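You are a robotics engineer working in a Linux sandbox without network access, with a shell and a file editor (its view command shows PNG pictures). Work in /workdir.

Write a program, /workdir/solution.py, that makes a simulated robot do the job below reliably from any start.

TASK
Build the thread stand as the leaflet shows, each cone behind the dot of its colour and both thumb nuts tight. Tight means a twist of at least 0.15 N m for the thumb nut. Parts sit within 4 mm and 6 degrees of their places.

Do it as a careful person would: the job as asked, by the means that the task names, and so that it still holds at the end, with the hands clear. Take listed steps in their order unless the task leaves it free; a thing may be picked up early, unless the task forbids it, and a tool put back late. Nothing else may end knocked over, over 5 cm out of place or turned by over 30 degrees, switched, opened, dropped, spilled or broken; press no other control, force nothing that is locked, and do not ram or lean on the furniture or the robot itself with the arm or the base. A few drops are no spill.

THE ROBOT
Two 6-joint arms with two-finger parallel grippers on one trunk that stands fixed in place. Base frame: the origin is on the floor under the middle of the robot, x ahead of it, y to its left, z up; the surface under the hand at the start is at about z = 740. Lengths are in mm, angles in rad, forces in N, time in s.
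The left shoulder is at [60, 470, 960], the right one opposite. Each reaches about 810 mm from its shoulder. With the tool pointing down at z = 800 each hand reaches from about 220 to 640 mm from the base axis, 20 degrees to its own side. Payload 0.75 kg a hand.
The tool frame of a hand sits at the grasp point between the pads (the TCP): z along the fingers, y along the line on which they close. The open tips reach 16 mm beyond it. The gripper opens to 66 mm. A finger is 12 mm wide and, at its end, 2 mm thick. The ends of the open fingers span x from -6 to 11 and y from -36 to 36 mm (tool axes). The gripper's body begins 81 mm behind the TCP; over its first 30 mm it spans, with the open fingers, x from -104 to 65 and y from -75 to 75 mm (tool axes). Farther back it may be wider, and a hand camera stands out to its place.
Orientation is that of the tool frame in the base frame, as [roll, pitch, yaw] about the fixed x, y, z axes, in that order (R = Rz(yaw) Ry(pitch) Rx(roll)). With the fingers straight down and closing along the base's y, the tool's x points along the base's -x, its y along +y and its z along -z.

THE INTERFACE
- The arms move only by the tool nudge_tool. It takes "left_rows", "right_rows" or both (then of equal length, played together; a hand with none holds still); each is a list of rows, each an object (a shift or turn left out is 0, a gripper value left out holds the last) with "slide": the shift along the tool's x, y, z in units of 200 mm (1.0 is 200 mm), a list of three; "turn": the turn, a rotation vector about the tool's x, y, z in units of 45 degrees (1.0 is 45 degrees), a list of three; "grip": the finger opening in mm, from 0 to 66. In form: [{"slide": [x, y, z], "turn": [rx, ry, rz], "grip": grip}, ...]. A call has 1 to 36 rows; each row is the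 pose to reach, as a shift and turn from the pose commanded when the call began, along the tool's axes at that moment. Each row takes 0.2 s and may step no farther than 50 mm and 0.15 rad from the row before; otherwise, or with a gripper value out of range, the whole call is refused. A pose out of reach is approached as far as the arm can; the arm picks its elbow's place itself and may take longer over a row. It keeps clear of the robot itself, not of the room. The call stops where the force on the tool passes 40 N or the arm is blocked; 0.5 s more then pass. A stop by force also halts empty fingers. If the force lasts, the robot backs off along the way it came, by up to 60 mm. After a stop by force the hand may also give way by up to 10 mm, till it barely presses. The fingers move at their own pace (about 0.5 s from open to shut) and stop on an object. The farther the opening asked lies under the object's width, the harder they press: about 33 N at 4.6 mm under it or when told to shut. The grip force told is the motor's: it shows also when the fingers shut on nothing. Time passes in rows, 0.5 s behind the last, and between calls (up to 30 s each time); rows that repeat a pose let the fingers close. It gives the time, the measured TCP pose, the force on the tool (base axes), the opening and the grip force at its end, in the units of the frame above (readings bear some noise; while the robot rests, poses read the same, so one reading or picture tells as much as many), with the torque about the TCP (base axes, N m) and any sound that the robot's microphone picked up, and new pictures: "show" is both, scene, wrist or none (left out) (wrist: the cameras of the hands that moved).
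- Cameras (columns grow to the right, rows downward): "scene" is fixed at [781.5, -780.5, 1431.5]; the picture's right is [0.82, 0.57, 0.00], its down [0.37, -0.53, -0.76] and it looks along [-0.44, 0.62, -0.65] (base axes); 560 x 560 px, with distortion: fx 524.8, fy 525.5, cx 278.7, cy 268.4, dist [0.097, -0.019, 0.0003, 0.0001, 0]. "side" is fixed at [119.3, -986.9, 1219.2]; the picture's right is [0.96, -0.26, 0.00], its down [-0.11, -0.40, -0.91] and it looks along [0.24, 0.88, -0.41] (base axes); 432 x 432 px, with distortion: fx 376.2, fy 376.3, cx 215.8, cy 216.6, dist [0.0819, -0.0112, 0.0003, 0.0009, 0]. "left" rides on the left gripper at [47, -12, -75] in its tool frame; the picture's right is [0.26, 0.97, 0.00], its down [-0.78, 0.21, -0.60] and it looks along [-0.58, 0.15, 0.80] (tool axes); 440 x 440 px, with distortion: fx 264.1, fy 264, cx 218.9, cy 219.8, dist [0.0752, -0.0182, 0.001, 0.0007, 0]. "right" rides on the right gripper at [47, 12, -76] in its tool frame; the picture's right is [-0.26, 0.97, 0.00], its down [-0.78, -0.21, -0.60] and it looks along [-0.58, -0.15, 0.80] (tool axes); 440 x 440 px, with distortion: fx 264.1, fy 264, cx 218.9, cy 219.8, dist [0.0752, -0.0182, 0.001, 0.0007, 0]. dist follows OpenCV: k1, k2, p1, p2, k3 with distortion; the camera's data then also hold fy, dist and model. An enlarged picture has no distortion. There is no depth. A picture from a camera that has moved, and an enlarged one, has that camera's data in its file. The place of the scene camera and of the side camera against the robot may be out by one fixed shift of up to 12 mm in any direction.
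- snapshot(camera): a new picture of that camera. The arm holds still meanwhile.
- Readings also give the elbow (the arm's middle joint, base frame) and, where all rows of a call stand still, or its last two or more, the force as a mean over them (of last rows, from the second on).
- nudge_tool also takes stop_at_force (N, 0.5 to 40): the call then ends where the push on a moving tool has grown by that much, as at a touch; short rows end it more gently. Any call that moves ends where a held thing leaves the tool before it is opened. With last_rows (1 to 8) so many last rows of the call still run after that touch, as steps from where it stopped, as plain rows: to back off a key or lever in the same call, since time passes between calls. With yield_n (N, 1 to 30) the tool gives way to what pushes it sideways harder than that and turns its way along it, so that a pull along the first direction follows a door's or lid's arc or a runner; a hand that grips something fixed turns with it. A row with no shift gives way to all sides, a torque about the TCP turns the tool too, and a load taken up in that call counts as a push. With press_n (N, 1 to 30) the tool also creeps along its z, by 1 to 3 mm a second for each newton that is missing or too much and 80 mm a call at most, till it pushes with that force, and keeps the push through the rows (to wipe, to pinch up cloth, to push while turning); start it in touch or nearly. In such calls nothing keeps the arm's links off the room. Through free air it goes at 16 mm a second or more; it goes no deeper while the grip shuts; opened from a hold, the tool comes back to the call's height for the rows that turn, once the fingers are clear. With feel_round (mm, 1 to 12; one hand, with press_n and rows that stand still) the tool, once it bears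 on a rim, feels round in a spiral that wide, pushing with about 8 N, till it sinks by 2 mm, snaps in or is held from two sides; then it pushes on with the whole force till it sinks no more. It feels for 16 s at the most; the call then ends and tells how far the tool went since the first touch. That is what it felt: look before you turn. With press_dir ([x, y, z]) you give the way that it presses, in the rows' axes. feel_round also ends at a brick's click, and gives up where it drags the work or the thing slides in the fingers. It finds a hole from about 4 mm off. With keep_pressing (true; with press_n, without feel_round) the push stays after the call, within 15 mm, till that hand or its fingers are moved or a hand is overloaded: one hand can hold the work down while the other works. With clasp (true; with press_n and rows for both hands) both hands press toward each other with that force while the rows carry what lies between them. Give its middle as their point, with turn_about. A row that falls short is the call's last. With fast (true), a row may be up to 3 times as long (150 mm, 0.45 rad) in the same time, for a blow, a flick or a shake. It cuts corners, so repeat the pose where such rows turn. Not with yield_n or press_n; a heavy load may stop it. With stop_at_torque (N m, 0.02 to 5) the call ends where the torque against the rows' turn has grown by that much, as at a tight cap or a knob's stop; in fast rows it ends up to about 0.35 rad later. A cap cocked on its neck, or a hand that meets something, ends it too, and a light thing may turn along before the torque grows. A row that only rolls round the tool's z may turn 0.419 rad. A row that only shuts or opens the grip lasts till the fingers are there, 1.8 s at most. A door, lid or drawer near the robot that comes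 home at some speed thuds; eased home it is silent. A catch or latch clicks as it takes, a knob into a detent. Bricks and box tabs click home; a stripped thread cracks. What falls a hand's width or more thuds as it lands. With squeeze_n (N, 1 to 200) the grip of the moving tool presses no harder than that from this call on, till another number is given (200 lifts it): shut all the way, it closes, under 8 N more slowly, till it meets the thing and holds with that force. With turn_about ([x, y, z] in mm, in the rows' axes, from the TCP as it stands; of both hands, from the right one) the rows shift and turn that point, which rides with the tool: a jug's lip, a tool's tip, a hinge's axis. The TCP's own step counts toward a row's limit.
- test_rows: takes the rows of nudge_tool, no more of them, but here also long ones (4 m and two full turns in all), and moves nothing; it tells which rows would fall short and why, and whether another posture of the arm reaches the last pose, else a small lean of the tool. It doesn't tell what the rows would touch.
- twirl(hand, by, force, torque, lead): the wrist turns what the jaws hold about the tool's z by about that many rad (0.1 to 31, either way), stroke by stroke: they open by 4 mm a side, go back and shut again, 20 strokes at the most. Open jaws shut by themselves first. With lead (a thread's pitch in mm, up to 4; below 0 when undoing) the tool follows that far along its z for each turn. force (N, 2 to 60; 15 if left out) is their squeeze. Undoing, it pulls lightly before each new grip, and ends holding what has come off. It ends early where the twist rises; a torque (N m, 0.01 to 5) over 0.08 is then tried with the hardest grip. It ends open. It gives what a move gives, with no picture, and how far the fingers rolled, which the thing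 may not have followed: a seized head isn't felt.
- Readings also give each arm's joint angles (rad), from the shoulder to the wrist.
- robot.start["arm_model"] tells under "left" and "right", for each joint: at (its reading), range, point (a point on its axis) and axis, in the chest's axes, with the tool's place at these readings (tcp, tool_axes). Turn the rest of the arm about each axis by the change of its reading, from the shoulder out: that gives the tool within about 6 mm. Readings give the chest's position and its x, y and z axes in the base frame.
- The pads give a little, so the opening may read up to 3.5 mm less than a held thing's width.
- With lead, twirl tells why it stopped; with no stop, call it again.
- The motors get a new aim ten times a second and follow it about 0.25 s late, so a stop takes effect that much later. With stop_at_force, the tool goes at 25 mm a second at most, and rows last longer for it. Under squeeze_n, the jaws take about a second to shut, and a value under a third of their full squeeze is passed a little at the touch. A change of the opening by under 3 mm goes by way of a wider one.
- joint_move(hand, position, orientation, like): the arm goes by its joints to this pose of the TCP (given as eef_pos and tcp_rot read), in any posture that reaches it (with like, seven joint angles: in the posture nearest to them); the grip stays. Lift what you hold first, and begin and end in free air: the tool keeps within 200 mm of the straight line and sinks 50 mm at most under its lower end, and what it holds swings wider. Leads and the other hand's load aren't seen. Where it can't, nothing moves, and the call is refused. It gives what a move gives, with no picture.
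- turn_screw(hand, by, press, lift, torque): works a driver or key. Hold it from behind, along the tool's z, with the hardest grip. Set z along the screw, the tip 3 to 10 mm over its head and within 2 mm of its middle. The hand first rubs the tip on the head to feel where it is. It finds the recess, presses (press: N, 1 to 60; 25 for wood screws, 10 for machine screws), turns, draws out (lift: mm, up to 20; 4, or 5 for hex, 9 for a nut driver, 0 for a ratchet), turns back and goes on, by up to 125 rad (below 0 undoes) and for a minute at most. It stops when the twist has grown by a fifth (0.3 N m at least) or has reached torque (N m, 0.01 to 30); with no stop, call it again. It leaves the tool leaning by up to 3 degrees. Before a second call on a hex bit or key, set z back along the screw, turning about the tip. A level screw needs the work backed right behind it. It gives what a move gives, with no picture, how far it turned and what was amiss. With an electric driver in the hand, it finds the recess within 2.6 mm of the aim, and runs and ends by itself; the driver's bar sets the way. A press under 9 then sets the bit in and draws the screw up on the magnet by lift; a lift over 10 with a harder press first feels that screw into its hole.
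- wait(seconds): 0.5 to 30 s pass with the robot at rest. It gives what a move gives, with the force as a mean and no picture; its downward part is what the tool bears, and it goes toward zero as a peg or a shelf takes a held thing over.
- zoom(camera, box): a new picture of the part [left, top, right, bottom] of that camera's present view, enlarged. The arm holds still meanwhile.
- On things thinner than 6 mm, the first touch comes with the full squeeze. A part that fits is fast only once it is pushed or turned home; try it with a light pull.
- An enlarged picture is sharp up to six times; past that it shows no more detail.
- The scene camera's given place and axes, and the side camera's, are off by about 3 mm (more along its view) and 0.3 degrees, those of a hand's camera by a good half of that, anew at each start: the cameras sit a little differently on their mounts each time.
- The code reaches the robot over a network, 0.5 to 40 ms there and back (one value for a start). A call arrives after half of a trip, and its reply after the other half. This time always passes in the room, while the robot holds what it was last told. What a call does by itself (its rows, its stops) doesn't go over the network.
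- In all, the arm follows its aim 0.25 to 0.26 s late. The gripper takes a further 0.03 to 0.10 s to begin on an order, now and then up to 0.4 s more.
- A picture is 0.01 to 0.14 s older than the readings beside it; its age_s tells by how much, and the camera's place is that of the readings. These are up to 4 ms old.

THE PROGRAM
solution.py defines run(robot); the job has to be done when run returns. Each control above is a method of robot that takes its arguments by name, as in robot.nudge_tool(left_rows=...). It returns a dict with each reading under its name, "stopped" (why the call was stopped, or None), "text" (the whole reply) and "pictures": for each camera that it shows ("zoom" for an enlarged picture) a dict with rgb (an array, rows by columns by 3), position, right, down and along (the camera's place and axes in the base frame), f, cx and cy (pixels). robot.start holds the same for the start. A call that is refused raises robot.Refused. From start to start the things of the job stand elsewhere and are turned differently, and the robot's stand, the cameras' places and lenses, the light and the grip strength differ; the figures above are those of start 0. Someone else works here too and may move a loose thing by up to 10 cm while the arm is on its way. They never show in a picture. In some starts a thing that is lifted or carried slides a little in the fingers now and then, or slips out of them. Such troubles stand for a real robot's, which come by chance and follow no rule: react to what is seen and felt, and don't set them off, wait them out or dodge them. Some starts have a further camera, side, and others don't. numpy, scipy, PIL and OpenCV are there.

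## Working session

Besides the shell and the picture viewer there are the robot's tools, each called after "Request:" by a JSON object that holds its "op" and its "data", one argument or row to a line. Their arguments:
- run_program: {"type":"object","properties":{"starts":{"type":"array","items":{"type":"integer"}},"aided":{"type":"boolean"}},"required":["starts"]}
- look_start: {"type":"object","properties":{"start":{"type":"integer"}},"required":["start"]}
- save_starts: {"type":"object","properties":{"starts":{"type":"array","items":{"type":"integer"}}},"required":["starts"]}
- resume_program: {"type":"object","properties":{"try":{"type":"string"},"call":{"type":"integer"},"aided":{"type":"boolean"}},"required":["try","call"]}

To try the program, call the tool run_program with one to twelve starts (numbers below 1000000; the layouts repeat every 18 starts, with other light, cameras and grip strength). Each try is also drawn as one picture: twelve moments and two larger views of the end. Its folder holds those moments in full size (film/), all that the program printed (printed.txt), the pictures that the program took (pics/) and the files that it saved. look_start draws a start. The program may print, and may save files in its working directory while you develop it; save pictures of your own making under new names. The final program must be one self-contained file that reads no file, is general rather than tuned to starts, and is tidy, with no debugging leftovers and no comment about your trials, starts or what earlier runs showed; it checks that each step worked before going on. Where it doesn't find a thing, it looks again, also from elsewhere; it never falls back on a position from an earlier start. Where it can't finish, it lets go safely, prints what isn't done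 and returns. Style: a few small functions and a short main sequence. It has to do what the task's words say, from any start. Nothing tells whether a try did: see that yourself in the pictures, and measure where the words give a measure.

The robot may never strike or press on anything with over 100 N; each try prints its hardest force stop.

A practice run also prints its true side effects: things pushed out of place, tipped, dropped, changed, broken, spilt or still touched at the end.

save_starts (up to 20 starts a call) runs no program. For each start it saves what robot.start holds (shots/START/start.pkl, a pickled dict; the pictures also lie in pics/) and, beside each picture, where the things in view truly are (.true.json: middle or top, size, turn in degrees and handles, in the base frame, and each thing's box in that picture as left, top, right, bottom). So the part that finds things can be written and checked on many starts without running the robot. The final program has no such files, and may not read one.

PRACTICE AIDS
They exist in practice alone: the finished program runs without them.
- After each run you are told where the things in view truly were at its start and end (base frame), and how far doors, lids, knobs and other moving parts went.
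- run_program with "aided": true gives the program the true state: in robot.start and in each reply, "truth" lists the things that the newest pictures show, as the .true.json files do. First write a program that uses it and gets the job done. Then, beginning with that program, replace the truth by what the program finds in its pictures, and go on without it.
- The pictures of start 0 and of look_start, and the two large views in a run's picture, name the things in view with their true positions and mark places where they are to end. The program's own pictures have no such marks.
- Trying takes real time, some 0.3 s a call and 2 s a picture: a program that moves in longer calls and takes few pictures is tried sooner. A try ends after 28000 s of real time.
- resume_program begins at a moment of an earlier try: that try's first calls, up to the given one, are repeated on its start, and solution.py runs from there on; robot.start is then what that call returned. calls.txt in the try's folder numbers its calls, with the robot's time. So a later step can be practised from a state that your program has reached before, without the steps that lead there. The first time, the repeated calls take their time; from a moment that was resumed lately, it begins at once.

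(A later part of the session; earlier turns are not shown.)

```bash
cd /workdir && cat src/50_world.py src/60_plan.py
```

```text
# ------------------------------------------------------------------- bench

ERROR_SPREAD = np.r_[radians([2, 2, 2, 2.5, 2.5, 2.5]), 2, 2, 2, radians([0.25] * 3), radians([0.03, 0.05])]
SIGHT_SPREAD = np.r_[0.3, 0.3, 0.3, radians([0.07] * 3)]


class Bench:
    """What is known of the robot's errors and of the things on the table."""

    def __init__(self, robot):
        self.robot = robot
        self.arms = [Arm(robot, side) for side in SIDES]
        self.place = np.zeros(3)        # x, y and heading of the base
        self.doubt = np.diag(np.r_[ERROR_SPREAD, ERROR_SPREAD, 100, 100, 1] ** 2)
        self.colours, self.parts, self.fixtures, self.trays = [], [], [], []
        self.leaflet = None
        self.worktop = None             # the stretch of table that the trays span
        self.reserved = []              # room where nothing is to be set down
        self.missing = []               # parts that were not found again
        self.random = np.random.default_rng(0)

    @property
    def base(self):
        return shift([*self.place[:2], TABLE]) @ spin(2, self.place[2])

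    @property
    def loose(self):
        """The turned parts that stand on the table."""
        return [part for part in self.parts if isinstance(part.kind, Round) and not part.seated]

    def other(self, arm):
        return self.arms[1 - self.arms.index(arm)]

    def calibrate(self, arm, view, match, moved=0.0):
        """Kalman update of an arm's errors and the base's place from one sighting of the base."""
        seen = inv(view.pose) @ match.pose
        carry = np.kron(np.eye(2), seen[:3, :3])
        carry[:3, 3:] = np.cross(seen[:3, 3], seen[:3, :3], axis=0)
        noise = carry @ inv(match.information) @ carry.T + np.diag(SIGHT_SPREAD ** 2)
        own = np.r_[14 * self.arms.index(arm) + np.arange(14), 28:31]
        self.doubt += np.diag(np.r_[0.005 * ERROR_SPREAD, 0.005 * ERROR_SPREAD, moved, moved, moved / 150] ** 2)

        def miss(x):
            base = shift([*x[14:16], TABLE]) @ spin(2, x[16])
            return untwist(inv(arm.camera(view.joints, x[:14])) @ base @ inv(seen))

        state = before = np.r_[self.arms[0].errors, self.arms[1].errors, self.place]
        slopes = np.zeros((6, len(state)))
        for _ in range(3):
            now = miss(state[own])
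            slopes[:, own] = np.transpose([miss(state[own] + step) - now for step in 1e-5 * np.eye(17)]) / 1e-5
            gain = self.doubt @ slopes.T @ inv(slopes @ self.doubt @ slopes.T + noise)
            state = before - gain @ (now - slopes @ (state - before))
        self.doubt -= gain @ slopes @ self.doubt
        self.doubt = (self.doubt + self.doubt.T) / 2
        former = self.base
        self.arms[0].errors, self.arms[1].errors, self.place = np.split(state, [14, 28])
        for part in self.parts:
            part.pose = self.base @ inv(former) @ part.pose if part.seated else part.pose
        view.pose = arm.camera(view.joints, arm.errors)

    def bodies(self, ignored=None):
        """All that a hand must keep clear of."""
        bodies = [box(np.eye(4), 2000, 2000, 0, TABLE), box(np.eye(4), 182, 650, 0, 835),
                  box(self.base, 177, 55, 0, PLATE, 14), *self.fixtures]
        bodies += [box(self.base @ shift([x, y, 0]), min(r, 11), min(r, 11), low, high, 2.5)
                   for x, y, r, low, _, high in BASE_SOLIDS]
        skipped = [ignored] + [arm.load for arm in self.arms]
        return bodies + [body for part in self.parts if part not in skipped for body in part.bodies]

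    def floor(self, pose):
        """The height of what a loose part stands on."""
        for frame, half, height in [(self.base, (177, 55), PLATE)] + [(t, (115, 157), TRAY_FLOOR) for t in self.trays]:
            if (abs((inv(frame) @ pose)[:2, 3]) < half).all():
                return TABLE + height
        return TABLE

    def masked(self, view, wanted=None):
        """A view without the parts that may hide the wanted part, or the base."""
        near = [part for part in self.parts if wanted is None or part.top[2] > wanted.pose[2, 3] + 5
                and apart(shift(part.top), view.pose) < apart(shift(wanted.top), view.pose) - 8]
        return view.without([corners(body, 2) for part in near for body in part.bodies])

    def sight_base(self, arm, moved=1.0):
        """Improves the calibration and the base's place; false if the base is plainly not where it was."""
        view = self.masked(arm.picture())
        match = fit(view, base_outline, self.base, [8, 8, 8, 2, 2, 2], [14, 9, 5, 3, 2])
        log('base', arm.side, match.share, match.count, untwist(inv(self.base) @ match.pose) * [1, 1, 1, 57, 57, 57], view=view if self.parts else None, shape=base_outline, pose=match.pose)
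        if match.share > 0.65 and match.count > 45:
            self.calibrate(arm, view, match, moved)
        return match.share > 0.45 or match.count <= 40 * match.share

    def note_fixtures(self, views):
        self.trays = [find_tray(views, side) for side in SIDES]
        rack, sheet = self.trays[0] @ shift([0, 118, 0]), find_leaflet(views)
        self.leaflet = box(sheet, 215, 153, -6, 4)
        prop = shift([*sheet[:2, 3], TABLE]) @ spin(2, heading(sheet)) @ shift([0, 60, 0])
        self.fixtures = [box(rack, 75, 18, 0, 36), box(find_wall(views) @ shift([-200, 0, 0]), 205, 900, 0, 900),
                         self.leaflet, box(prop, 190, 70, 0, 120)]
        self.fixtures += [box(self.trays[0] @ shift([x, 60, 0]), 2.3, 2.3, 0, 14, 2.3) for x in (-70, 0, 70)]
        bar, brims = find_bar(views).pose, []
        for tray, x, y in [(tray, 118, 160) for tray in self.trays] + [(up(TABLE - bar[2, 3]) @ bar, 182, 30)]:
            brims.append(put(tray, rectangle((0, 0, 0), x, y, 0, 10)[:, :3])[:, :2])
            self.fixtures += [box(tray, x, y, 0, TRAY_FLOOR - 3)]
            self.fixtures += [box(tray @ shift([side * (x - 2.5), 0, 0]), 2.5, y, 0, TRAY_RIM) for side in (1, -1)]
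            self.fixtures += [box(tray @ shift([0, side * (y - 2.5), 0]), x, 2.5, 0, TRAY_RIM) for side in (1, -1)]
        self.worktop = cv2.convexHull(np.float32(np.vstack(brims)))
        self.parts += [Part(POST, rack @ shift([x, 0, TRAY_FLOOR])) for x in (50, -50)]

    def note_bar(self, views):
        if any(part.kind is BAR and part.seated for part in self.parts):
            return
        match = find_bar(views)
        log('bar', match.share, match.pose[:3, 3])
        if match.share > 0.35:
            self.parts = [part for part in self.parts if part.kind is not BAR] + [Part(BAR, match.pose)]

    def note_round_parts(self, views):
        """Replaces the loose turned parts by those that these views show."""
        former, self.missing = self.loose + self.missing, []
        self.parts = [part for part in self.parts if part not in former]
        sockets = [box(self.base @ shift([*at, 0]), 11, 11, PLATE, SOCKET_TOP) for at in SOCKETS]
        views = [view.without([corners(body, 2) for body in sockets + [self.leaflet]]) for view in views]
        for kind in (CONE, DISH, HOLDER, NUT, BOBBIN):
            found = [(match, view) for view in views
                     for match in find_round(self.masked(view), kind, (170, -700), (700, 1400))]
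            for match, view in sorted(found, key=lambda pair: -pair[0].count * pair[0].share):
                pose = lowered(view, kind, match.pose, self.floor(match.pose))
                if distances(pose[None, :3, 3] + [0, 0, 4], [b for p in self.parts for b in p.bodies]).min() > 6:
                    self.parts.append(Part(kind, pose, cone_colour(view, pose) if kind is CONE else None))
        former.sort(key=lambda part: -min([apart(part.pose, twin.pose) for twin in alike(self.loose, part)] + [999]))
        for part in former:
            if len(alike(self.loose + self.missing, part)) < len(alike(former, part)):
                self.note_fallen(part, [self.masked(view) for view in views])

    def note_fallen(self, part, views):
        """Searches ever farther from where a part was last seen."""
        for step in sorted(itertools.product(range(-250, 251, 50), repeat=2), key=norm):
            spot = shift([*part.pose[:2, 3] + step, 0])
            match = find_fallen(views, part.kind, up(self.floor(spot)) @ spot)
            if match.share > 0.6:
                return self.parts.append(Part(part.kind, match.pose, part.colour))
        self.missing.append(part)


def alike(parts, sample):
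    return [part for part in parts if part.kind is sample.kind and part.colour == sample.colour]


def lowered(view, kind, pose, floor):
    """A sighted pose moved along the line of sight until it stands on a floor."""
    sight = put(pose, [0, 0, kind.height]) - view.pose[:3, 3]
    return shift(sight * (floor - pose[2, 3]) / sight[2]) @ pose


def cone_colour(view, pose):
    return colour_name(colour_at(view, put(pose, arc((0, 0, 97), 19, 0)[:, :3])))


def distances(points, bodies):
    """From each point to each body; negative inside."""
    poses, halves, rounding = (np.array(column, np.float32) for column in zip(*bodies))
    frames = inv(poses)
    x, y, z = (abs(np.float32(points) @ frames[:, i, :3].T + frames[:, i, 3]) - halves[:, i] for i in range(3))

    def joined(a, b):
        return np.hypot(a.clip(0), b.clip(0)) + np.maximum(a, b).clip(None, 0)

    return joined(joined(x + rounding, y + rounding) - rounding, z)


# ---------------------------------------------------------------- planning

STANDOFF, NUT_REACH = 50.0, 546.0


def clearances(arm, q, gap, bodies, loaded=False):
    """From each of the arm's spheres to each body near them, for any number of postures."""
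    centres, radii = arm.spheres(q, gap, loaded)
    some = centres.reshape(-1, len(radii), 3)[:, ::7].reshape(-1, 3)
    near = distances(np.unique((some / 40).round() * 40, axis=0), bodies).min(0)
    return distances(centres, [body for body, far in zip(bodies, near) if far < max(near.min(), 0) + 150]) - radii[:, None]


def cost_of(arm, tools, gap, bodies):
    """How awkward each tool pose is; infinite where it is out of reach or blocked. Plans leave a reserve."""
    q, reserve = inverse(arm.side, tools), bool(arm.load)
    cost, ok = np.full(q.shape[:-1], np.inf), arm.leeway(q).min(-1) > -0.05 * reserve
    if ok.any():
        room = clearances(arm, q[ok], gap, bodies).min(-2)
        strain = 30 * ((0.25 - arm.leeway(q[ok])).clip(0) ** 2).sum(-1) + 0.1 * abs(q[ok][:, 5])
        cost[ok] = np.where(room.min(-1) > -3 * reserve, ((10 - room).clip(0) ** 2).sum(-1) / 10 + strain, np.inf)
    return cost


def visit_cost(arm, tools, kind, lift, bodies):
    """The cost of coming to tool poses with open fingers and of lifting from them, or the reverse."""
    gap = opening(kind)
    return (cost_of(arm, tools, gap, bodies) + cost_of(arm, tools @ up(-STANDOFF / 2), gap, bodies) / 2
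            + cost_of(arm, tools @ up(-STANDOFF), OPEN, bodies) / 2 + cost_of(arm, up(lift) @ tools, gap, bodies) / 2)


def opening(kind):
    return kind.width + 11


def room_along(arm, path, gap, bodies):
    """The least clearance on a joint path, leaving out what is as near at one of its ends."""
    steps = np.vstack([np.linspace(a, b, 3 + int(abs(b - a).max() / 0.05)) for a, b in zip(path, path[1:])])
    room = clearances(arm, steps, gap, bodies, True)
    return room[room < np.minimum(room[0], room[-1]) - 2].min(initial=99)


def way_up(arm, q, gap, bodies):
    """Postures that rise from one, after a step aside if something is close over it."""
    options = []
    for aside in [np.zeros(3), *arc((0, 0, 5), 20, 0, 8)[:, :3], *arc((0, 0, 5), 45, 0, 8)[:, :3]]:
        way = arm.nearest(shift(aside) @ up(np.arange(0 if aside.any() else 50, 301, 50)) @ forward(arm.side, q))
        options.append((min(room_along(arm, [q, *way], gap, bodies), 15) - norm(aside) / 7, way))
        if options[0][0] > 8:
            break
    return max(options, key=lambda option: option[0])[1]


def travel(bench, arm, goal, grip=None):
    """Moves an arm to a posture, rising as high as it must to keep clear of things."""
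    bodies, gap, options = bench.bodies() + bench.other(arm).bodies, max(arm.gap, grip or 0), []
    rise, fall = (way_up(arm, end, gap, bodies) for end in (arm.q, goal))
    for first, last in sorted(itertools.product((0, 1, 2, 3, 4, 5, 7), repeat=2), key=sum):
        path = [*rise[:first], *fall[:last][::-1], goal]
        options.append((room_along(arm, [arm.q, *path], gap, bodies), path))
        if options[-1][0] > 30:
            break
    room, path = max(options, key=lambda option: option[0] - len(option[1]) / 10)
    log('travel', room, len(path), len(rise), len(fall)) if room < 10 or len(rise) + len(fall) > 12 else None
    if room < 0:
        raise Trouble('there is no free way for the %s arm' % arm.side)
    follow({arm: path}, grip, 0.6 if room < 20 else 1.2 if arm.load else 1.8)


def posture(arm, x, y, z, yaw, lean):
    """Joint angles for a pose of the left hand, or its mirror image for the right; in degrees."""
    side = SIDES[arm.side]
    return arm.nearest(shift([x, side * y, z]) @ pointing(radians(-side * yaw), radians(lean)))


def park(bench, arm):
    rest = posture(arm, 270, 450, 1060, 0, 0)
    if abs(arm.q - rest).max() > 0.1:
        travel(bench, arm, rest)


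def call_up(bench, arm):
    """Clears the table for one arm."""
    if not bench.other(arm).load:
        park(bench, bench.other(arm))


@dataclass
class Seat:
    """Where a part belongs: its pose on the base, and how far above that it meets its pin or socket."""
    kind: object
    place: np.ndarray
    depth: float
    colour: str = None
    part: Part = None

    @property
    def grips(self):
        return self.kind.grips[:5 if self.kind is POST else 8]


def best_carry(bench, part, start, end, depth, grips):
    """The cheapest (cost, arm, grip in the part's frame) to take a part from one pose to another."""
    bodies, options = bench.bodies(part), []
    choices = part.kind.turns[:, None] @ grips
    for arm in bench.arms:
        cost = visit_cost(arm, start @ choices, part.kind, 45, bodies)
        if np.isfinite(cost).any():
            cost += visit_cost(arm, end @ choices, part.kind, depth + 20, bodies).min(0) + 0.1 * np.arange(len(grips)) ** 2
        best = np.unravel_index(cost.argmin(), cost.shape)
        options.append((cost[best], arm, choices[best]))
    return min(options, key=lambda option: option[0])


def best_turn(bench, arm, pose, depth):
    """The cheapest (cost, turn of the part) to put a part at a pose as it is held."""
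    kind = arm.load.kind
    cost = visit_cost(arm, up(3) @ pose @ kind.turns @ inv(arm.hold), kind, depth + 10, bench.bodies())
    return cost.min(), kind.turns[cost.argmin()]


def best_relay(bench, part, seat):
    """The cheapest (cost, arm, grip) to take a part to a spot from where it can go on to its seat, if it has one."""
    options = [(np.inf, None, None)]
    for spot in free_spots(bench, part):
        cost, arm, grip = best_carry(bench, part, part.pose, spot, 30, part.kind.grips)
        options.append((cost + (cost < np.inf and onward_cost(bench, part, spot, seat)), arm, grip))
    return min(options, key=lambda option: option[0])


def onward_cost(bench, part, spot, seat):
    return 2 * best_carry(bench, part, spot, bench.base @ seat.place, seat.depth, seat.grips)[0] if seat else 0


def best_handover(bench, part, seat):
    """Giver, its grip, the taker's grip and the part's pose for passing a part from hand to hand."""
    bodies, kind = bench.bodies(part), part.kind
    giver = min(bench.arms, key=lambda arm: 0 if arm.load else norm(shoulder(arm.side) - part.top))
    taker, choices = bench.other(giver), kind.turns[:, None] @ kind.grips
    if giver.load:
        misfit = norm((giver.hold @ choices)[..., :3, :3] - np.eye(3), axis=(2, 3))
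        fetch = np.where(misfit == misfit.min(), 0, np.inf)
    else:
        fetch = visit_cost(giver, part.pose @ choices, kind, 45, bodies)
    bring = visit_cost(taker, bench.base @ seat.place @ choices, kind, seat.depth + 20, bodies)
    bring[:], bring[:, len(seat.grips):] = bring.min(0), np.inf
    middles = shift([(x, y, 900) for x in (300, 360, 420) for y in (-60, 0, 60)])
    meetings, options = (middles[:, None] @ Round.turns[::2]).reshape(-1, 4, 4), [(np.inf,)]
    gives, takes = ([(choice, cost + visit_cost(arm, meetings @ choice, kind, 0, bodies))
                     for choice, cost in zip(choices[costs < np.inf], costs[costs < np.inf])]
                    for arm, costs in ((giver, fetch), (taker, bring)))
    hand = np.array(hand_spheres(opening(kind)))
    for (give, first), (take, second) in itertools.product(gives, takes):
        spans = norm(put(give, hand[:, :3])[:, None] - put(take, hand[:, :3]), axis=2)
        room = (spans - hand[:, 3] - hand[:, 3:]).min()
        if room > 8:
            options.append(((first + second).min() - min(room, 30) / 5, give, take, meetings[(first + second).argmin()]))
    cost, *plan = min(options, key=lambda option: option[0])
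    if np.isinf(cost):
        raise Trouble('the %s cannot be passed from hand to hand' % kind.name)
    return giver, *plan


def best_slide(bench):
    """The shortest free shift of the base after which an upright hand reaches each nut."""
    slides = np.array([(x, y, 0) for x in range(-150, 1, 5) for y in range(-150, 151, 5)])
    sockets = put(shift(slides) @ bench.base, [(*at, 0) for at in SOCKETS])
    reach = np.min([norm((sockets - shoulder(side))[..., :2], axis=2) for side in SIDES], 0).max(1)
    rim = put(bench.base, rectangle((0, 0, 10), 177, 55, 0, 10, 14)[:, :3])
    cost = norm(slides, axis=1) + 10 * (reach - NUT_REACH + 8 * slides.any(1)).clip(0)
    for slide in slides[np.argsort(cost)]:
        if not slide.any() or distances(np.vstack(np.linspace(rim, rim + slide, 9)[1:]), bench.fixtures).min() > 3:
            return slide


def free_spots(bench, part):
    """Poses where a part could stand in between, those that both arms reach well first."""
    spots = shift([(x, y, 0) for x in range(250, 600, 12) for y in range(-264, 265, 24)])
    spots[:, 2, 3] = [bench.floor(spot) for spot in spots]
    brim = shift(arc((0, 0, 0), min(part.kind.radius, 20), 0, 6)[:, :3])
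    level = [all(bench.floor(point) == spot[2, 3] for point in spot @ brim) for spot in spots]
    bodies = bench.bodies(part) + bench.reserved
    upright = [box(pose, *half[:2], -900, 900, corner) if slant(pose) < 0.1 else (pose, half, corner)
               for pose, half, corner in bodies]
    tall = np.array([corners(body)[:, 2].max() for body in bodies]) > spots[:, 2, 3:] + 2
    room = np.where(tall, distances(spots[:, :3, 3], upright), np.inf).min(1) - part.kind.radius
    cost = np.hypot(spots[:, 0, 3] - 60, abs(spots[:, 1, 3]) + 470) - 3 * room.clip(None, 30)
    chosen = []
    for i in np.argsort(cost):
        inside = cv2.pointPolygonTest(bench.worktop, spots[i, :2, 3].tolist(), True) - part.kind.radius
        if level[i] and min(room[i], inside) > 8 and all(apart(spots[i], other) > 40 for other in chosen):
            chosen.append(spots[i])
    return chosen[:10]
```

```bash
cd /workdir && cat src/70_skills.py
```

```text
# ----------------------------------------------------------------- looking

FIRST_LOOKS = [(350, 130, 1050, 70, -5), (380, 160, 1050, 35, 0), (300, 120, 1060, 45, 0), (420, 200, 1050, 90, 5)]
SURVEY = [(300, 120, 1060, 20, -10), (340, 110, 1060, 0, -20), (290, 320, 1070, 10, -10), (290, 510, 1070, 10, -10),
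          (440, 410, 1060, 0, -20), (490, 480, 1040, 5, -3), (480, 260, 1040, 10, -3), (490, 260, 1060, 90, -20),
          (350, 130, 1050, 70, -5)]
TILES = [(0, 0, 0.56, 0.56), (0.44, 0, 1, 0.56), (0.22, 0.3, 0.78, 0.86)]
CALIBRATION = [(60, 260, -100, 0), (0, 260, -40, 5), (60, 260, 30, 0), (40, 260, 100, 0), (0, 190, 150, -20),
               (70, 180, 80, -5), (0, 180, 0, 10), (70, 180, -70, -10), (20, 190, -150, -20)]


def locate_base(bench, arm, moved=0):
    """Finds the base anew and reads the colours of its dots."""
    call_up(bench, arm)
    cargo = [put(inv(bench.base), corners(body, 2)) for part in bench.parts if part.seated for body in part.bodies]
    for place in FIRST_LOOKS:
        travel(bench, arm, posture(arm, *place), OPEN)
        view = arm.picture()
        match = find_base(view, cargo, bench.base)
        log('locate', arm.side, match.share, match.count, view=view, shape=base_outline, pose=match.pose)
        colours = dot_colours(view, match.pose)
        if match.share > 0.6 and match.count > 90 and (bench.colours or set(colours) == set(HUES)):
            if not bench.colours:
                bench.place, bench.colours = np.r_[match.pose[:2, 3], heading(match.pose)], colours
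            return bench.calibrate(arm, view, match, moved)
    raise Trouble('the base was not found')


def calibrate(bench, arm):
    """Looks at the base from all round."""
    locate_base(bench, arm)
    side = SIDES[arm.side]
    for along, height, yaw, lean in CALIBRATION:
        point = bench.base[:3, 3] + [0, side * along, PLATE]
        bearing = np.arctan2(*(point - shoulder(arm.side))[1::-1])
        tool = shift(point) @ pointing(bearing - side * radians(yaw), radians(lean)) @ shift([20, 0, -height])
        travel(bench, arm, arm.nearest(tool))
        if not bench.sight_base(arm, moved=0):
            locate_base(bench, arm, 100)


def survey(bench, arm):
    """Wide and enlarged views of this arm's half of the table, from other places each time."""
    call_up(bench, arm)
    wide, close = [], []
    for place in SURVEY:
        aside = bench.random.uniform([-30, -50, 0, -25, -5], [20, 0, 0, 25, 5]) * bool(bench.parts)
        travel(bench, arm, posture(arm, *(place + aside)), OPEN)
        wide.append(arm.picture())
        close += [arm.picture(tile) for tile in TILES]
    return wide, close


def measure(bench, arm, part, spread, rise=4.0):
    """Fits a part in a close picture. It may lie so many mm aside and higher, and a held one may have swivelled."""
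    kind, size, other = part.kind, part.kind.height + part.kind.radius, bench.other(arm)
    tilt, swivel = 0.3 + size / 130, 200 / (size + 30) * (arm.load is part)
    hidden = arm.load.bodies if arm.load not in (None, part) and kind is not FOOT else []
    if kind is POST and other.load is part:
        tilt, hidden = 2.5 * tilt, other.bodies
    if kind is POST and part.pose[2, 3] < TABLE + SOCKET_TOP - 10:
        hidden.append(box(part.pose, 6, 6, 0, 30))
    view = bench.masked(arm.look(part, spread + 8), part).without([corners(body, 2) for body in hidden])
    slack = [spread, spread, rise, tilt, tilt + swivel, 5]
    match = seek_part(view, kind, part.pose, slack, heading(inv(part.pose) @ arm.tool))
    log('measure', kind.name.replace('post foot', 'foot'), arm.side, match.share, match.count, match.pose[:3, 3] - part.pose[:3, 3], np.degrees(slant(match.pose)), view=view, shape=kind.outline, pose=match.pose, extra=(part.pose, arm.tool, bench.base, arm.load is part, spread, rise))
    return match


# ---------------------------------------------------------------- handling

def sight_grip(bench, arm, part, grip, spread):
    """Measures a part that is to be taken, and gives how far the grip is from where it was expected."""
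    match = measure(bench, arm, part, spread, 4 if from_above(grip) else 0.1)
    if match.share < 0.45:
        raise Trouble('the %s is not where it was' % part.kind.name)
    moved, part.pose = apart(match.pose @ grip, part.pose @ grip), match.pose
    return moved


def reach_for(bench, arm, part, grip):
    """Brings the open fingers around a part from over it, looking on the way, and gives its pose."""
    gap, moved = opening(part.kind), sight_grip(bench, arm, part, grip, 12)
    for _ in range(3):
        if moved > 14 and np.isinf(cost_of(arm, part.pose @ grip @ up([0, -30]), gap, bench.bodies(part))).any():
            raise Trouble('the %s has been moved' % part.kind.name)
        steer({arm: part.pose @ grip @ up(-30)}, (2.5, 2.5, 5), max(gap, 50))
        moved = sight_grip(bench, arm, part, grip, 5)
        if moved < 8:
            break
    else:
        raise Trouble('the %s does not keep still' % part.kind.name)
    if gap < 50:
        set_fingers([arm], gap)
    steer({arm: part.pose @ grip}, 1.5)
    return part.pose


def from_above(grip):
    return grip[2, 2] < -0.6


def hover(bench, arm, part, grip):
    travel(bench, arm, inverse(arm.side, part.pose @ grip @ up(-STANDOFF)), OPEN)


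def grasp(bench, part, grips):
    for arm, grip in grips.items():
        hover(bench, arm, part, grip)
    seen = {arm: reach_for(bench, arm, part, grip) for arm, grip in grips.items()}
    set_fingers(grips, 0)
    log('gap', [arm.gap for arm in grips])
    if any(abs(arm.gap - part.kind.width + 1) > 5 for arm in grips):
        raise Trouble('the fingers missed the %s' % part.kind.name)
    for arm in grips:
        arm.load, arm.hold = part, inv(arm.tool) @ seen[arm]
    check_hold(bench, grips)


def pick(bench, part, grips):
    if len(grips) == 1:
        call_up(bench, *grips)
    part.home = part.pose
    grasp(bench, part, grips)
    part.home = part.pose
    glide({arm: up(45) @ arm.tool for arm in grips})
    check_hold(bench, grips)


def check_hold(bench, arms):
    """Measures how the part lies in the fingers."""
    if any(arm.has_lost_load() for arm in arms):
        raise Trouble('a part has slipped out of the fingers')
    for arm in arms:
        part, kind = arm.load, arm.load.kind
        part.pose = arm.tool @ arm.hold
        match = measure(bench, arm, part, 3, 3)
        if match.share < 0.4:
            raise Trouble('the %s is not in the fingers as it should be' % kind.name)
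        if from_above(arm.hold):
            part.pose, arm.hold = match.pose, inv(arm.tool) @ match.pose
        log('hold', arm.hold[:3, 3], np.degrees(arm.hold[:2, 2]), arm.gap)


def holding(arms, pose):
    """The tool poses that bring the held part to a pose."""
    return {arm: pose @ inv(arm.hold) for arm in arms}


def carry(bench, arm, pose, depth):
    """Takes the held part over a pose, and gives that pose turned as it suits the arm."""
    cost, turn = best_turn(bench, arm, pose, depth)
    if np.isinf(cost):
        raise Trouble('the %s cannot be put there as it is held' % arm.load.kind.name)
    travel(bench, arm, inverse(arm.side, up(depth + 30) @ pose @ turn @ inv(arm.hold)))
    check_hold(bench, [arm])
    return pose @ turn


def let_go(arms):
    """Opens the fingers, draws back and gives the part."""
    part = arms[0].load
    set_fingers(arms, opening(part.kind))
    for arm in arms:
        arm.load = None
    glide({arm: arm.tool @ up(-STANDOFF) for arm in arms})
    return part


def lower(arms, pose):
    """Stands the held part down at a pose from over it."""
    steer(holding(arms, up(36) @ pose), (2, 2, 5), point=arms[0].hold[:3, 3])
    glide(holding(arms, up(-4) @ pose), pace=0.3, free=False)
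    glide({arm: arm.tool for arm in arms}, free=False)
    let_go(arms).pose = pose


def set_down(bench, arm, seat=None):
    """Stands the held part on a free spot, if possible on one from where it can go on to a seat."""
    spots = free_spots(bench, arm.load) + [arm.load.home]
    costs = [best_turn(bench, arm, spot, 10)[0] + min(onward_cost(bench, arm.load, spot, seat), 500) for spot in spots]
    costs[-1] += 1000
    log('relay', spots[np.argmin(costs)][:3, 3], min(costs))
    lower([arm], carry(bench, arm, spots[np.argmin(costs)], 10))


def hand_over(bench, part, seat):
    """Passes a part from one hand to the other, which it gives."""
    giver, give, take, meeting = best_handover(bench, part, seat)
    log('plan', giver.side, give[2, 3], np.degrees(np.arcsin(-give[2, 0])), take[2, 3], np.degrees(np.arcsin(-take[2, 0])), meeting[:3, 3])
    if not giver.load:
        pick(bench, part, {giver: give})
    travel(bench, giver, inverse(giver.side, meeting @ inv(giver.hold)))
    check_hold(bench, [giver])
    grasp(bench, part, {bench.other(giver): take})
    let_go([giver])
    park(bench, giver)
    return bench.other(giver)


def move_aside(bench, parts, room):
    """Moves the first of these parts that a hand can take out of a room."""
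    bench.reserved = [room]
    for part in parts:
        cost, arm, grip = best_relay(bench, part, None)
        if cost < np.inf:
            log('plan', 'room', part.kind.name, part.pose[:3, 3])
            pick(bench, part, {arm: grip})
            set_down(bench, arm)
            break
    bench.reserved = []


def make_room(bench, part):
    """Moves the loose part that is most in the way to another one."""
    near = min(map(shoulder, SIDES), key=lambda point: norm(point - part.top))
    front = part.top + 90 * (near - part.top) / norm(near - part.top)
    others = [other for other in bench.loose if other is not part and apart(other.pose, shift(front)) < 120]
    others.sort(key=lambda other: distances(front[None], other.bodies).min())
    move_aside(bench, others, box(shift(front), 120, 120, 0, 1, 120))


def choose(bench, seat):
    """The nearest part that suits a seat."""
    suited = [part for part in alike(bench.parts, seat) if not part.seated]
    if not suited:
        raise Trouble('no %s was found' % seat.kind.name)
    return min(suited, key=lambda part: apart(part.pose, bench.base @ seat.place))


def fetch(bench, seat):
    """Gets a part for a seat into a hand that can fit it, and gives that arm."""
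    goal = bench.base @ seat.place
    for arm in bench.arms:
        if arm.load:
            fits = best_turn(bench, arm, goal, seat.depth)[0] < np.inf and from_above(arm.hold)
            return arm if fits or seat.kind is not POST else hand_over(bench, arm.load, seat)
    part = choose(bench, seat)
    for detour in (4, 12, 24, 48):
        cost, arm, grip = best_carry(bench, part, part.pose, goal, seat.depth, seat.grips)
        relay = best_relay(bench, part, seat) if cost > detour and part.kind is not POST else (np.inf,)
        if cost < relay[0] / 3 + detour:
            log('direct', cost, arm.side, np.degrees(np.arcsin(-grip[2, 0])))
            pick(bench, part, {arm: grip})
            return arm
        if part.kind is POST:
            return hand_over(bench, part, seat)
        if np.isinf(relay[0]):
            make_room(bench, part)
        else:
            pick(bench, part, {relay[1]: relay[2]})
            set_down(bench, relay[1], seat)
    raise Trouble('the %s is out of reach' % part.kind.name)


# -------------------------------------------------------------- assembling

STROKE, TIGHT = 5.6, 0.15
TRIES = shift([(0, 0, 0)] * 3 + [*arc((0, 0, 0), 1, 0, 4)[:, :3], *arc((0, 0, 0), 2, 0, 5)[:, :3]])


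def draw_base_closer(bench):
    """Slides the base by its far socket if an upright hand could not reach a nut."""
    slide = shift(best_slide(bench))
    if not slide[:3, 3].any():
        return
    lane = box(shift(slide[:3, 3] / 2) @ bench.base, *(abs(slide[:3, 3] @ bench.base[:3, :2]) / 2 + [187, 65]), 0, 50)
    for part in bench.loose:
        if distances(part.pose[None, :3, 3], [lane]).min() < part.kind.radius:
            move_aside(bench, [part], lane)
    sockets = sorted(bench.base @ shift([(*at, 0) for at in SOCKETS]), key=lambda socket: socket[1, 3])
    arm, socket = max(zip(bench.arms, sockets), key=lambda pair: apart(shift(shoulder(pair[0].side)), pair[1]))
    tools = (socket @ SOCKET.turns[:, None] @ SOCKET.grips).reshape(-1, 4, 4)
    cost = visit_cost(arm, tools, SOCKET, 30, bench.bodies())
    if np.isinf(cost.min()):
        raise Trouble('the base is out of reach')
    tool = tools[cost.argmin()]
    call_up(bench, arm)
    travel(bench, arm, inverse(arm.side, tool @ up(-STANDOFF)), opening(SOCKET))
    steer({arm: tool @ up(-25)}, 3)
    steer({arm: tool}, 2)
    set_fingers([arm], 0)
    glide({arm: slide @ tool}, pace=0.1, free=False)
    log('drawn', slide[:3, 3], arm.tool[:3, 3] - (slide @ tool)[:3, 3], arm.reply[arm.side + '_wrist_force'])
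    glide({arm: arm.tool}, free=False)
    set_fingers([arm], opening(SOCKET))
    glide({arm: arm.tool @ up(-STANDOFF)})
    locate_base(bench, arm, 50)


def engage(arms, mouth, point=(0, 0, 0), sink=4.0):
    """Lowers a point of the held part onto its pin or into its socket; false if it rests on the edge."""
    arm, foot = arms[0], put(arms[0].hold, point)
    steer(holding(arms, up(10) @ mouth), (2, 2, 4), point=foot)
    steer(holding(arms, up(4) @ mouth), (0.8, 0.8, 4), point=foot)
    glide(holding(arms, up(-10) @ mouth), pace=0.1, free=False)
    log('engage', put(arm.tool, foot) - put(mouth, point), arm.reply[arm.side + '_wrist_force'])
    return put(arm.tool, foot)[2] < put(mouth, point)[2] - sink


def push_home(bench, arms, pose, depth):
    """Lowers the engaged part to a pose in stages, and tells whether it is seen to be there."""
    def short(height):
        return max(arm.tool[2, 3] - tool[2, 3] for arm, tool in holding(arms, up(height) @ pose).items())

    for height in [*np.arange(depth - 22, 10, -30), -6]:
        glide(holding(arms, up(height) @ pose), pace=0.3, free=False)
        log('down', short(height), arms[0].reply[arms[0].side + '_wrist_force'])
        if height > 0 and short(height) > 10:
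            return False
    check_hold(bench, arms)
    log('home', short(0), apart(arms[0].load.pose, pose))
    return short(0) < 4


def sight_seat(bench, arm, seat):
    """Takes the held part over its seat and gives that pose; a socket or a stud is measured by itself."""
    place = inv(bench.base) @ carry(bench, arm, bench.base @ seat.place, seat.depth)
    if not bench.sight_base(arm):
        raise Trouble('the base is not where it was')
    pose, guide = bench.base @ place, {POST: SOCKET, NUT: STUD}.get(seat.kind)
    if guide:
        outwards = np.sign(arm.tool[:3, 1] @ (pose - bench.base)[:3, 3])
        glide({arm: arm.tool @ shift([0, 25 * outwards, 0] if guide is SOCKET else [-25, 0, 0])})
        match = measure(bench, arm, Part(guide, up(seat.depth - guide.height) @ pose), 4, 0.1)
        if match.share > 0.5 and apart(match.pose, pose) < 7:
            pose[:2, 3] = match.pose[:2, 3]
    if seat.kind is POST:
        sight_foot(bench, arm)
    return pose


def sight_foot(bench, arm):
    """Corrects the held post's lean by a close look at its foot."""
    match = measure(bench, arm, Part(FOOT, arm.load.pose), 4, 0.1)
    if match.share > 0.6:
        old, new = arm.hold[:3, 3], (inv(arm.tool) @ match.pose)[:3, 3]
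        arm.hold = twist(np.r_[0, 0, 0, np.cross(old, new) / (old @ old)]) @ arm.hold


def fit_on(bench, seat):
    """Fetches a part and puts it onto its seat, trying all around while it rests on an edge."""
    arm = fetch(bench, seat)
    for offset in TRIES:
        pose = sight_seat(bench, arm, seat)
        if (engage([arm], offset @ up(seat.depth) @ pose, sink=min(4, 0.4 * seat.depth))
                and push_home(bench, [arm], pose, seat.depth)):
            glide(holding([arm], pose), free=False)
            return leave(bench, [arm], seat, pose)
        glide(holding([arm], up(seat.depth + 30) @ pose), pace=0.3, free=False)
        check_hold(bench, [arm])
    raise Trouble('the %s does not go on' % seat.kind.name)


def leave(bench, arms, seat, pose):
    """Lets go of a part on its seat and checks that it stays there."""
    part = let_go(arms)
    part.pose = pose
    for arm in arms:
        for _ in range(2):
            match = measure(bench, arm, part, 3)
            if match.share > 0.4 and norm(Part(part.kind, match.pose).top - part.top) < 7 + (part.top[2] - TABLE) / 50:
                break
            glide({arm: up(30) @ arm.tool})
        else:
            raise Trouble('the %s does not sit in its place' % part.kind.name)
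    part.seated, seat.part = True, part


def spanning(bar, hole, towards):
    """A pose of the bar, the same way round as the given one, with one hole at a point; and that hole."""
    way = np.subtract(towards, hole) / norm(np.subtract(towards, hole))
    end = np.array([-160 * np.sign(way @ bar[:3, 0]), 0, 0])
    x, y, z = way * np.sign(way @ bar[:3, 0])
    return shift(hole) @ spin(2, np.arctan2(y, x)) @ spin(1, -np.arcsin(z)) @ shift(-end), end


def lift_bar(bench, bar, goal, height):
    bodies, grips = bench.bodies(bar), {}
    for arm in bench.arms:
        choices = BAR.turns[int(bar.pose[1, 0] * SIDES[arm.side] > 0)] @ BAR.grips
        cost = (visit_cost(arm, bar.pose @ choices, BAR, 45, bodies) + BAR.demerits
                + visit_cost(arm, goal @ choices, BAR, height, bodies))
        if np.isinf(cost.min()):
            raise Trouble('the guide bar is out of reach')
        grips[arm] = choices[cost.argmin()]
        log('plan', arm.side, BAR.styles[cost.argmin()], cost.min())
        park(bench, arm)
    pick(bench, bar, grips)
    glide(holding(bench.arms, up(goal[2, 3] + height - bar.pose[2, 3]) @ bar.pose))


def fit_bar(bench, seat):
    """Lifts the bar with both hands and lowers it over one stud, then over the other."""
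    arms, bar = bench.arms, choose(bench, seat)
    posts = sorted((part for part in bench.parts if part.kind is POST), key=lambda post: post.top[1])
    goal = up(-seat.depth) @ spanning(bar.pose, posts[0].top, posts[1].top)[0]
    if not arms[0].load:
        lift_bar(bench, bar, goal, seat.depth + 35)
    for offset in TRIES:
        glide(holding(arms, up(seat.depth + 35) @ goal), free=False)
        check_hold(bench, arms)
        for arm, post in zip(arms, posts):
            match = measure(bench, arm, post, 4, 0.1)
            post.pose = match.pose if match.share > 0.5 else post.pose
        right, left = (put(offset, post.top) for post in posts)
        goal = inv(offset) @ up(-seat.depth) @ spanning(goal, right, left)[0]
        if (engage(arms, *spanning(goal, right, left + [0, 0, 20]))
                and engage(arms[::-1], *spanning(goal, left, right - [0, 0, 17])) and push_home(bench, arms, goal, seat.depth)):
            leave(bench, arms, seat, goal)
            return bench.fixtures.append(box(goal, 172, 17, -200, 0))
    raise Trouble('the guide bar does not go on')


def wind_back(bench, arm, nut):
    """Turns the open hand back round a nut and centres it there."""
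    set_fingers([arm], opening(NUT))
    roll(arm, -STROKE / 2 - arm.q[5])
    match = measure(bench, arm, nut, 3, 2)
    if match.share < 0.3:
        raise Trouble('the thumb nut is not on its stud')
    nut.pose = shift(match.pose[:3, 3])
    steer({arm: nut.pose @ spin(2, heading(arm.tool)) @ NUT.grips[0]}, (1.5, 1.5, 2.2))


def twist_borne(arm):
    """Grips a nut, turns on in small steps and gives the most twist felt beyond the wrist's own friction."""
    idle, most = roll(arm, 0.1), 0.0
    set_fingers([arm], 0)
    for _ in range(14):
        most = max(most, roll(arm, 0.025) - idle)
        log('proof', idle, -arm.read_pose[:3, 2] @ arm.reply[arm.side + '_torque'], arm.reading[5], arm.gap)
        if most > 1.6 * TIGHT:
            break
    return most


def tighten(bench, seat):
    """Runs a nut down its stud, stroke by stroke, until it lies on the bar and bears the twist."""
    nut = seat.part
    arm = min(bench.arms, key=lambda arm: norm(shoulder(arm.side) - nut.top))
    choices = NUT.turns @ NUT.grips[0]
    call_up(bench, arm)
    grip = choices[abs(inverse(arm.side, nut.pose @ choices)[:, 5]).argmin()]
    hover(bench, arm, nut, grip)
    reach_for(bench, arm, nut, grip)
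    wind_back(bench, arm, nut)
    for _ in range(12):
        set_fingers([arm], 0)
        felt = roll(arm, STROKE / 2 - arm.q[5], stop_at_torque=TIGHT)
        log('stroke', felt, arm.reading[5], arm.gap, arm.reply[arm.side + '_grip_force'], arm.reply['stopped'])
        wind_back(bench, arm, nut)
        log('nut z', nut.pose[2, 3] - TABLE - POST_FOOT - 208)
        if felt > TIGHT and twist_borne(arm) > 1.15 * TIGHT:
            break
    else:
        raise Trouble('the thumb nut does not get tight')
    set_fingers([arm], opening(NUT))
    glide({arm: arm.tool @ up(-STANDOFF)})
    if abs(nut.pose[2, 3] - TABLE - POST_FOOT - 200 - BAR.height) > 3.5:
        raise Trouble('the thumb nut does not lie on the bar')
```

```bash
cd /workdir && cat src/80_main.py; cat dev/build.sh; ls dev; cat dev/tail_d.py; cat dev/tail_f.py
```

```text
# -------------------------------------------------------------------- main

ATTEMPTS = 5


def look_around(bench):
    """Finds everything that is not yet on the stand."""
    wide, close = (sum(views, []) for views in zip(*(survey(bench, arm) for arm in bench.arms)))
    if not bench.trays:
        bench.note_fixtures(wide)
    bench.note_bar(wide)
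    bench.note_round_parts(close)
    log([p.kind.name + str(p.colour or '') for p in bench.parts if not p.seated])


def get_ready(bench):
    """Calibrates both arms and finds everything on the table."""
    bench.fixtures = [box(shift([600, side * 500, 0]), 170, 360, 0, 990) for side in (1, -1)]
    for arm in bench.arms:
        arm.settle()
    for arm in bench.arms[::-1]:
        calibrate(bench, arm)
    look_around(bench)


def list_seats(bench):
    seats = [Seat(BOBBIN, shift([*PIN, PLATE]), PIN_TOP - PLATE)]
    spindles = sorted(zip(SPINDLES, bench.colours), key=lambda pair: put(bench.base, [*pair[0], 0])[1])
    seats += [Seat(DISH, shift([*at, PLATE]), SPINDLE_TOP - PLATE) for at, _ in spindles[::-1]]
    seats += [Seat(HOLDER, shift([*at, PLATE + 18]), SPINDLE_TOP - PLATE - 18) for at, _ in spindles]
    seats += [Seat(CONE, shift([*at, PLATE + 3]), SPINDLE_TOP - PLATE - 3, colour) for at, colour in spindles]
    sockets = sorted(SOCKETS, key=lambda at: -put(bench.base, [*at, 0])[1])
    seats += [Seat(POST, shift([*at, POST_FOOT]), SOCKET_TOP - POST_FOOT) for at in sockets]
    seats += [Seat(BAR, shift([*np.mean(SOCKETS, 0), POST_FOOT + 200]), 20)]
    return seats + [Seat(NUT, shift([*at, POST_FOOT + 214]), 6) for at in sockets]


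def free_hands(bench):
    """Opens and draws back each hand that has lost its part or has not taken one over."""
    for arm in bench.arms:
        arm.settle()
        if arm.has_lost_load():
            part, arm.load = arm.load, None
            part.pose = part.home if part.kind is POST else part.pose
    for arm in bench.arms:
        if arm.load and arm.load.kind is POST and bench.other(arm).load and from_above(arm.hold):
            arm.load = None
        if not arm.load and arm.gap < OPEN - 3:
            set_fingers([arm], min(arm.gap + 11, OPEN))
            send({arm: (arm.aim @ up(-45))[None]})


def put_away(bench):
    """Lays a held bar back where it was, or stands any other held part on a free spot."""
    arms = [arm for arm in bench.arms if arm.load]
    if not arms:
        return
    part, pose = arms[0].load, arms[0].tool @ arms[0].hold
    if bench.floor(pose) == TABLE + PLATE:
        clear = TABLE + (POST_FOOT + 240 if part.kind in (BAR, NUT) else SPINDLE_TOP + 20)
        glide({arm: up(np.clip(clear - pose[2, 3], 0, 110)) @ arm.tool for arm in arms}, free=False)
    if part.kind is BAR:
        glide(holding(arms, up(pose[2, 3] - part.home[2, 3]) @ part.home), free=False)
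        lower(arms, part.home)
    else:
        set_down(bench, arms[0])


def recover(bench):
    """Puts down a turned part, or the bar if one hand has lost it, and with empty hands looks for everything again."""
    free_hands(bench)
    held = [arm.load.kind for arm in bench.arms if arm.load]
    if held not in ([POST], [BAR, BAR]):
        put_away(bench)
        locate_base(bench, bench.arms[0], 100)
        look_around(bench)


def persist(bench, step, *details):
    """Does a step, and after any trouble takes stock and tries it again."""
    for attempt in range(ATTEMPTS):
        try:
            if attempt:
                recover(bench)
            return step(bench, *details)
        except (Trouble, bench.robot.Refused) as trouble:
            log('TROUBLE', trouble, snap=1)
            if attempt == ATTEMPTS - 1:
                raise


def finish(bench):
    """Puts down what is still held and takes both hands clear."""
    for step in (free_hands, put_away, *(partial(park, arm=arm) for arm in bench.arms)):
        try:
            step(bench)
        except (Trouble, bench.robot.Refused) as trouble:
            print('While clearing the hands: %s.' % trouble)


def run(robot):
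    bench, todo = Bench(robot), []
    try:
        get_ready(bench)
        todo = list_seats(bench)
        while todo:
            log('=== seat', todo[0].kind.name, todo[0].place[:3, 3])
            persist(bench, fit_bar if todo[0].kind is BAR else fit_on, todo[0])
            if todo[0].kind is NUT:
                persist(bench, tighten, todo[0])
            if todo.pop(0).kind is BOBBIN:
                persist(bench, draw_base_closer)
        print('The thread stand is built.')
    except (Trouble, robot.Refused) as trouble:
        log('FAIL', trouble)
        print('Stopped: %s. Not done: %s.' % (trouble, ', '.join(seat.kind.name for seat in todo) or 'everything'))
    finish(bench)
#!/bin/bash
cd /workdir; cat src/*.py > solution.py; if [ -n "$1" ]; then cat dev/devhead.py dev/tail_$1.py >> solution.py; fi; python3 -c "import ast;ast.parse(open('solution.py').read())"
base0.py
build.sh
devhead.py
dry.py
fit0.py
kin0.py
lib.py
off.py
replay.py
state.py
survey.py
tail_a.py
tail_b.py
tail_close.py
tail_d.py
tail_f.py
tail_survey.py
main=run
gr=get_ready
def get_ready(bench):
    gr(bench); rng=np.random.default_rng(int(bench.place[0]*10))
    def drop(part,topple=0):
        cost,arm,grip=best_carry(bench,part,part.pose,part.pose,60,part.kind.grips[:5])
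        if np.isinf(cost): return
        pick(bench,part,{arm:grip})
        if topple:
            spot=free_spots(bench,part); spot=[s for s in spot if s[2,3]<750][0]
            pose=carry(bench,arm,spot,10)
            glide(holding([arm],up(25)@pose@spin(2,heading(inv(pose)@arm.tool))@spin(1,0.6)))
            set_fingers([arm],66)
        else:
            glide({arm:up(rng.uniform(0,40))@arm.tool})
            glide({arm:shift([*rng.uniform(-8,8,2),30])@arm.tool},66)
        glide({arm:up(40)@arm.tool}); log('DROP',part.kind.name,part.pose[:3,3]); arm.load=None
    K=lambda k:[p for p in bench.loose if p.kind is k]
    for p in K(BOBBIN)+K(DISH)[:2]+K(HOLDER)[:2]+K(NUT)+K(CONE)[:1]: drop(p)
    drop(K(CONE)[1],1)
    log('dropped',snap=1)
    recover(bench)
lb=lift_bar; N=[0]
def lift_bar(bench,bar,goal,height):
    N[0]+=1
    if N[0]>1: return lb(bench,bar,goal,height)
    global glide
    g=glide; p=pick
    def pick2(*a):
        p(*a); arm=bench.arms[1]; set_fingers([arm],40); set_fingers([arm],0); check_hold(bench,bench.arms)
    globals()['pick']=pick2
    try: lb(bench,bar,goal,height)
    finally: globals()['pick']=p
def run(robot):
    rb=OUT[1]=Rec(robot)
    try: main(rb); log('END',snap=1)
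    except Exception as e: log('CRASH',repr(e),traceback.extract_tb(e.__traceback__)[-1].lineno,snap=1); print('CRASH',repr(e))
    finally: rb.save()
main=run
def run(robot):
    rb=OUT[1]=Rec(robot)
    try: main(rb); log('END',snap=1)
    except Exception as e: log('CRASH',repr(e),traceback.extract_tb(e.__traceback__)[-1].lineno,snap=1); print('CRASH',repr(e))
    finally: rb.save()
```

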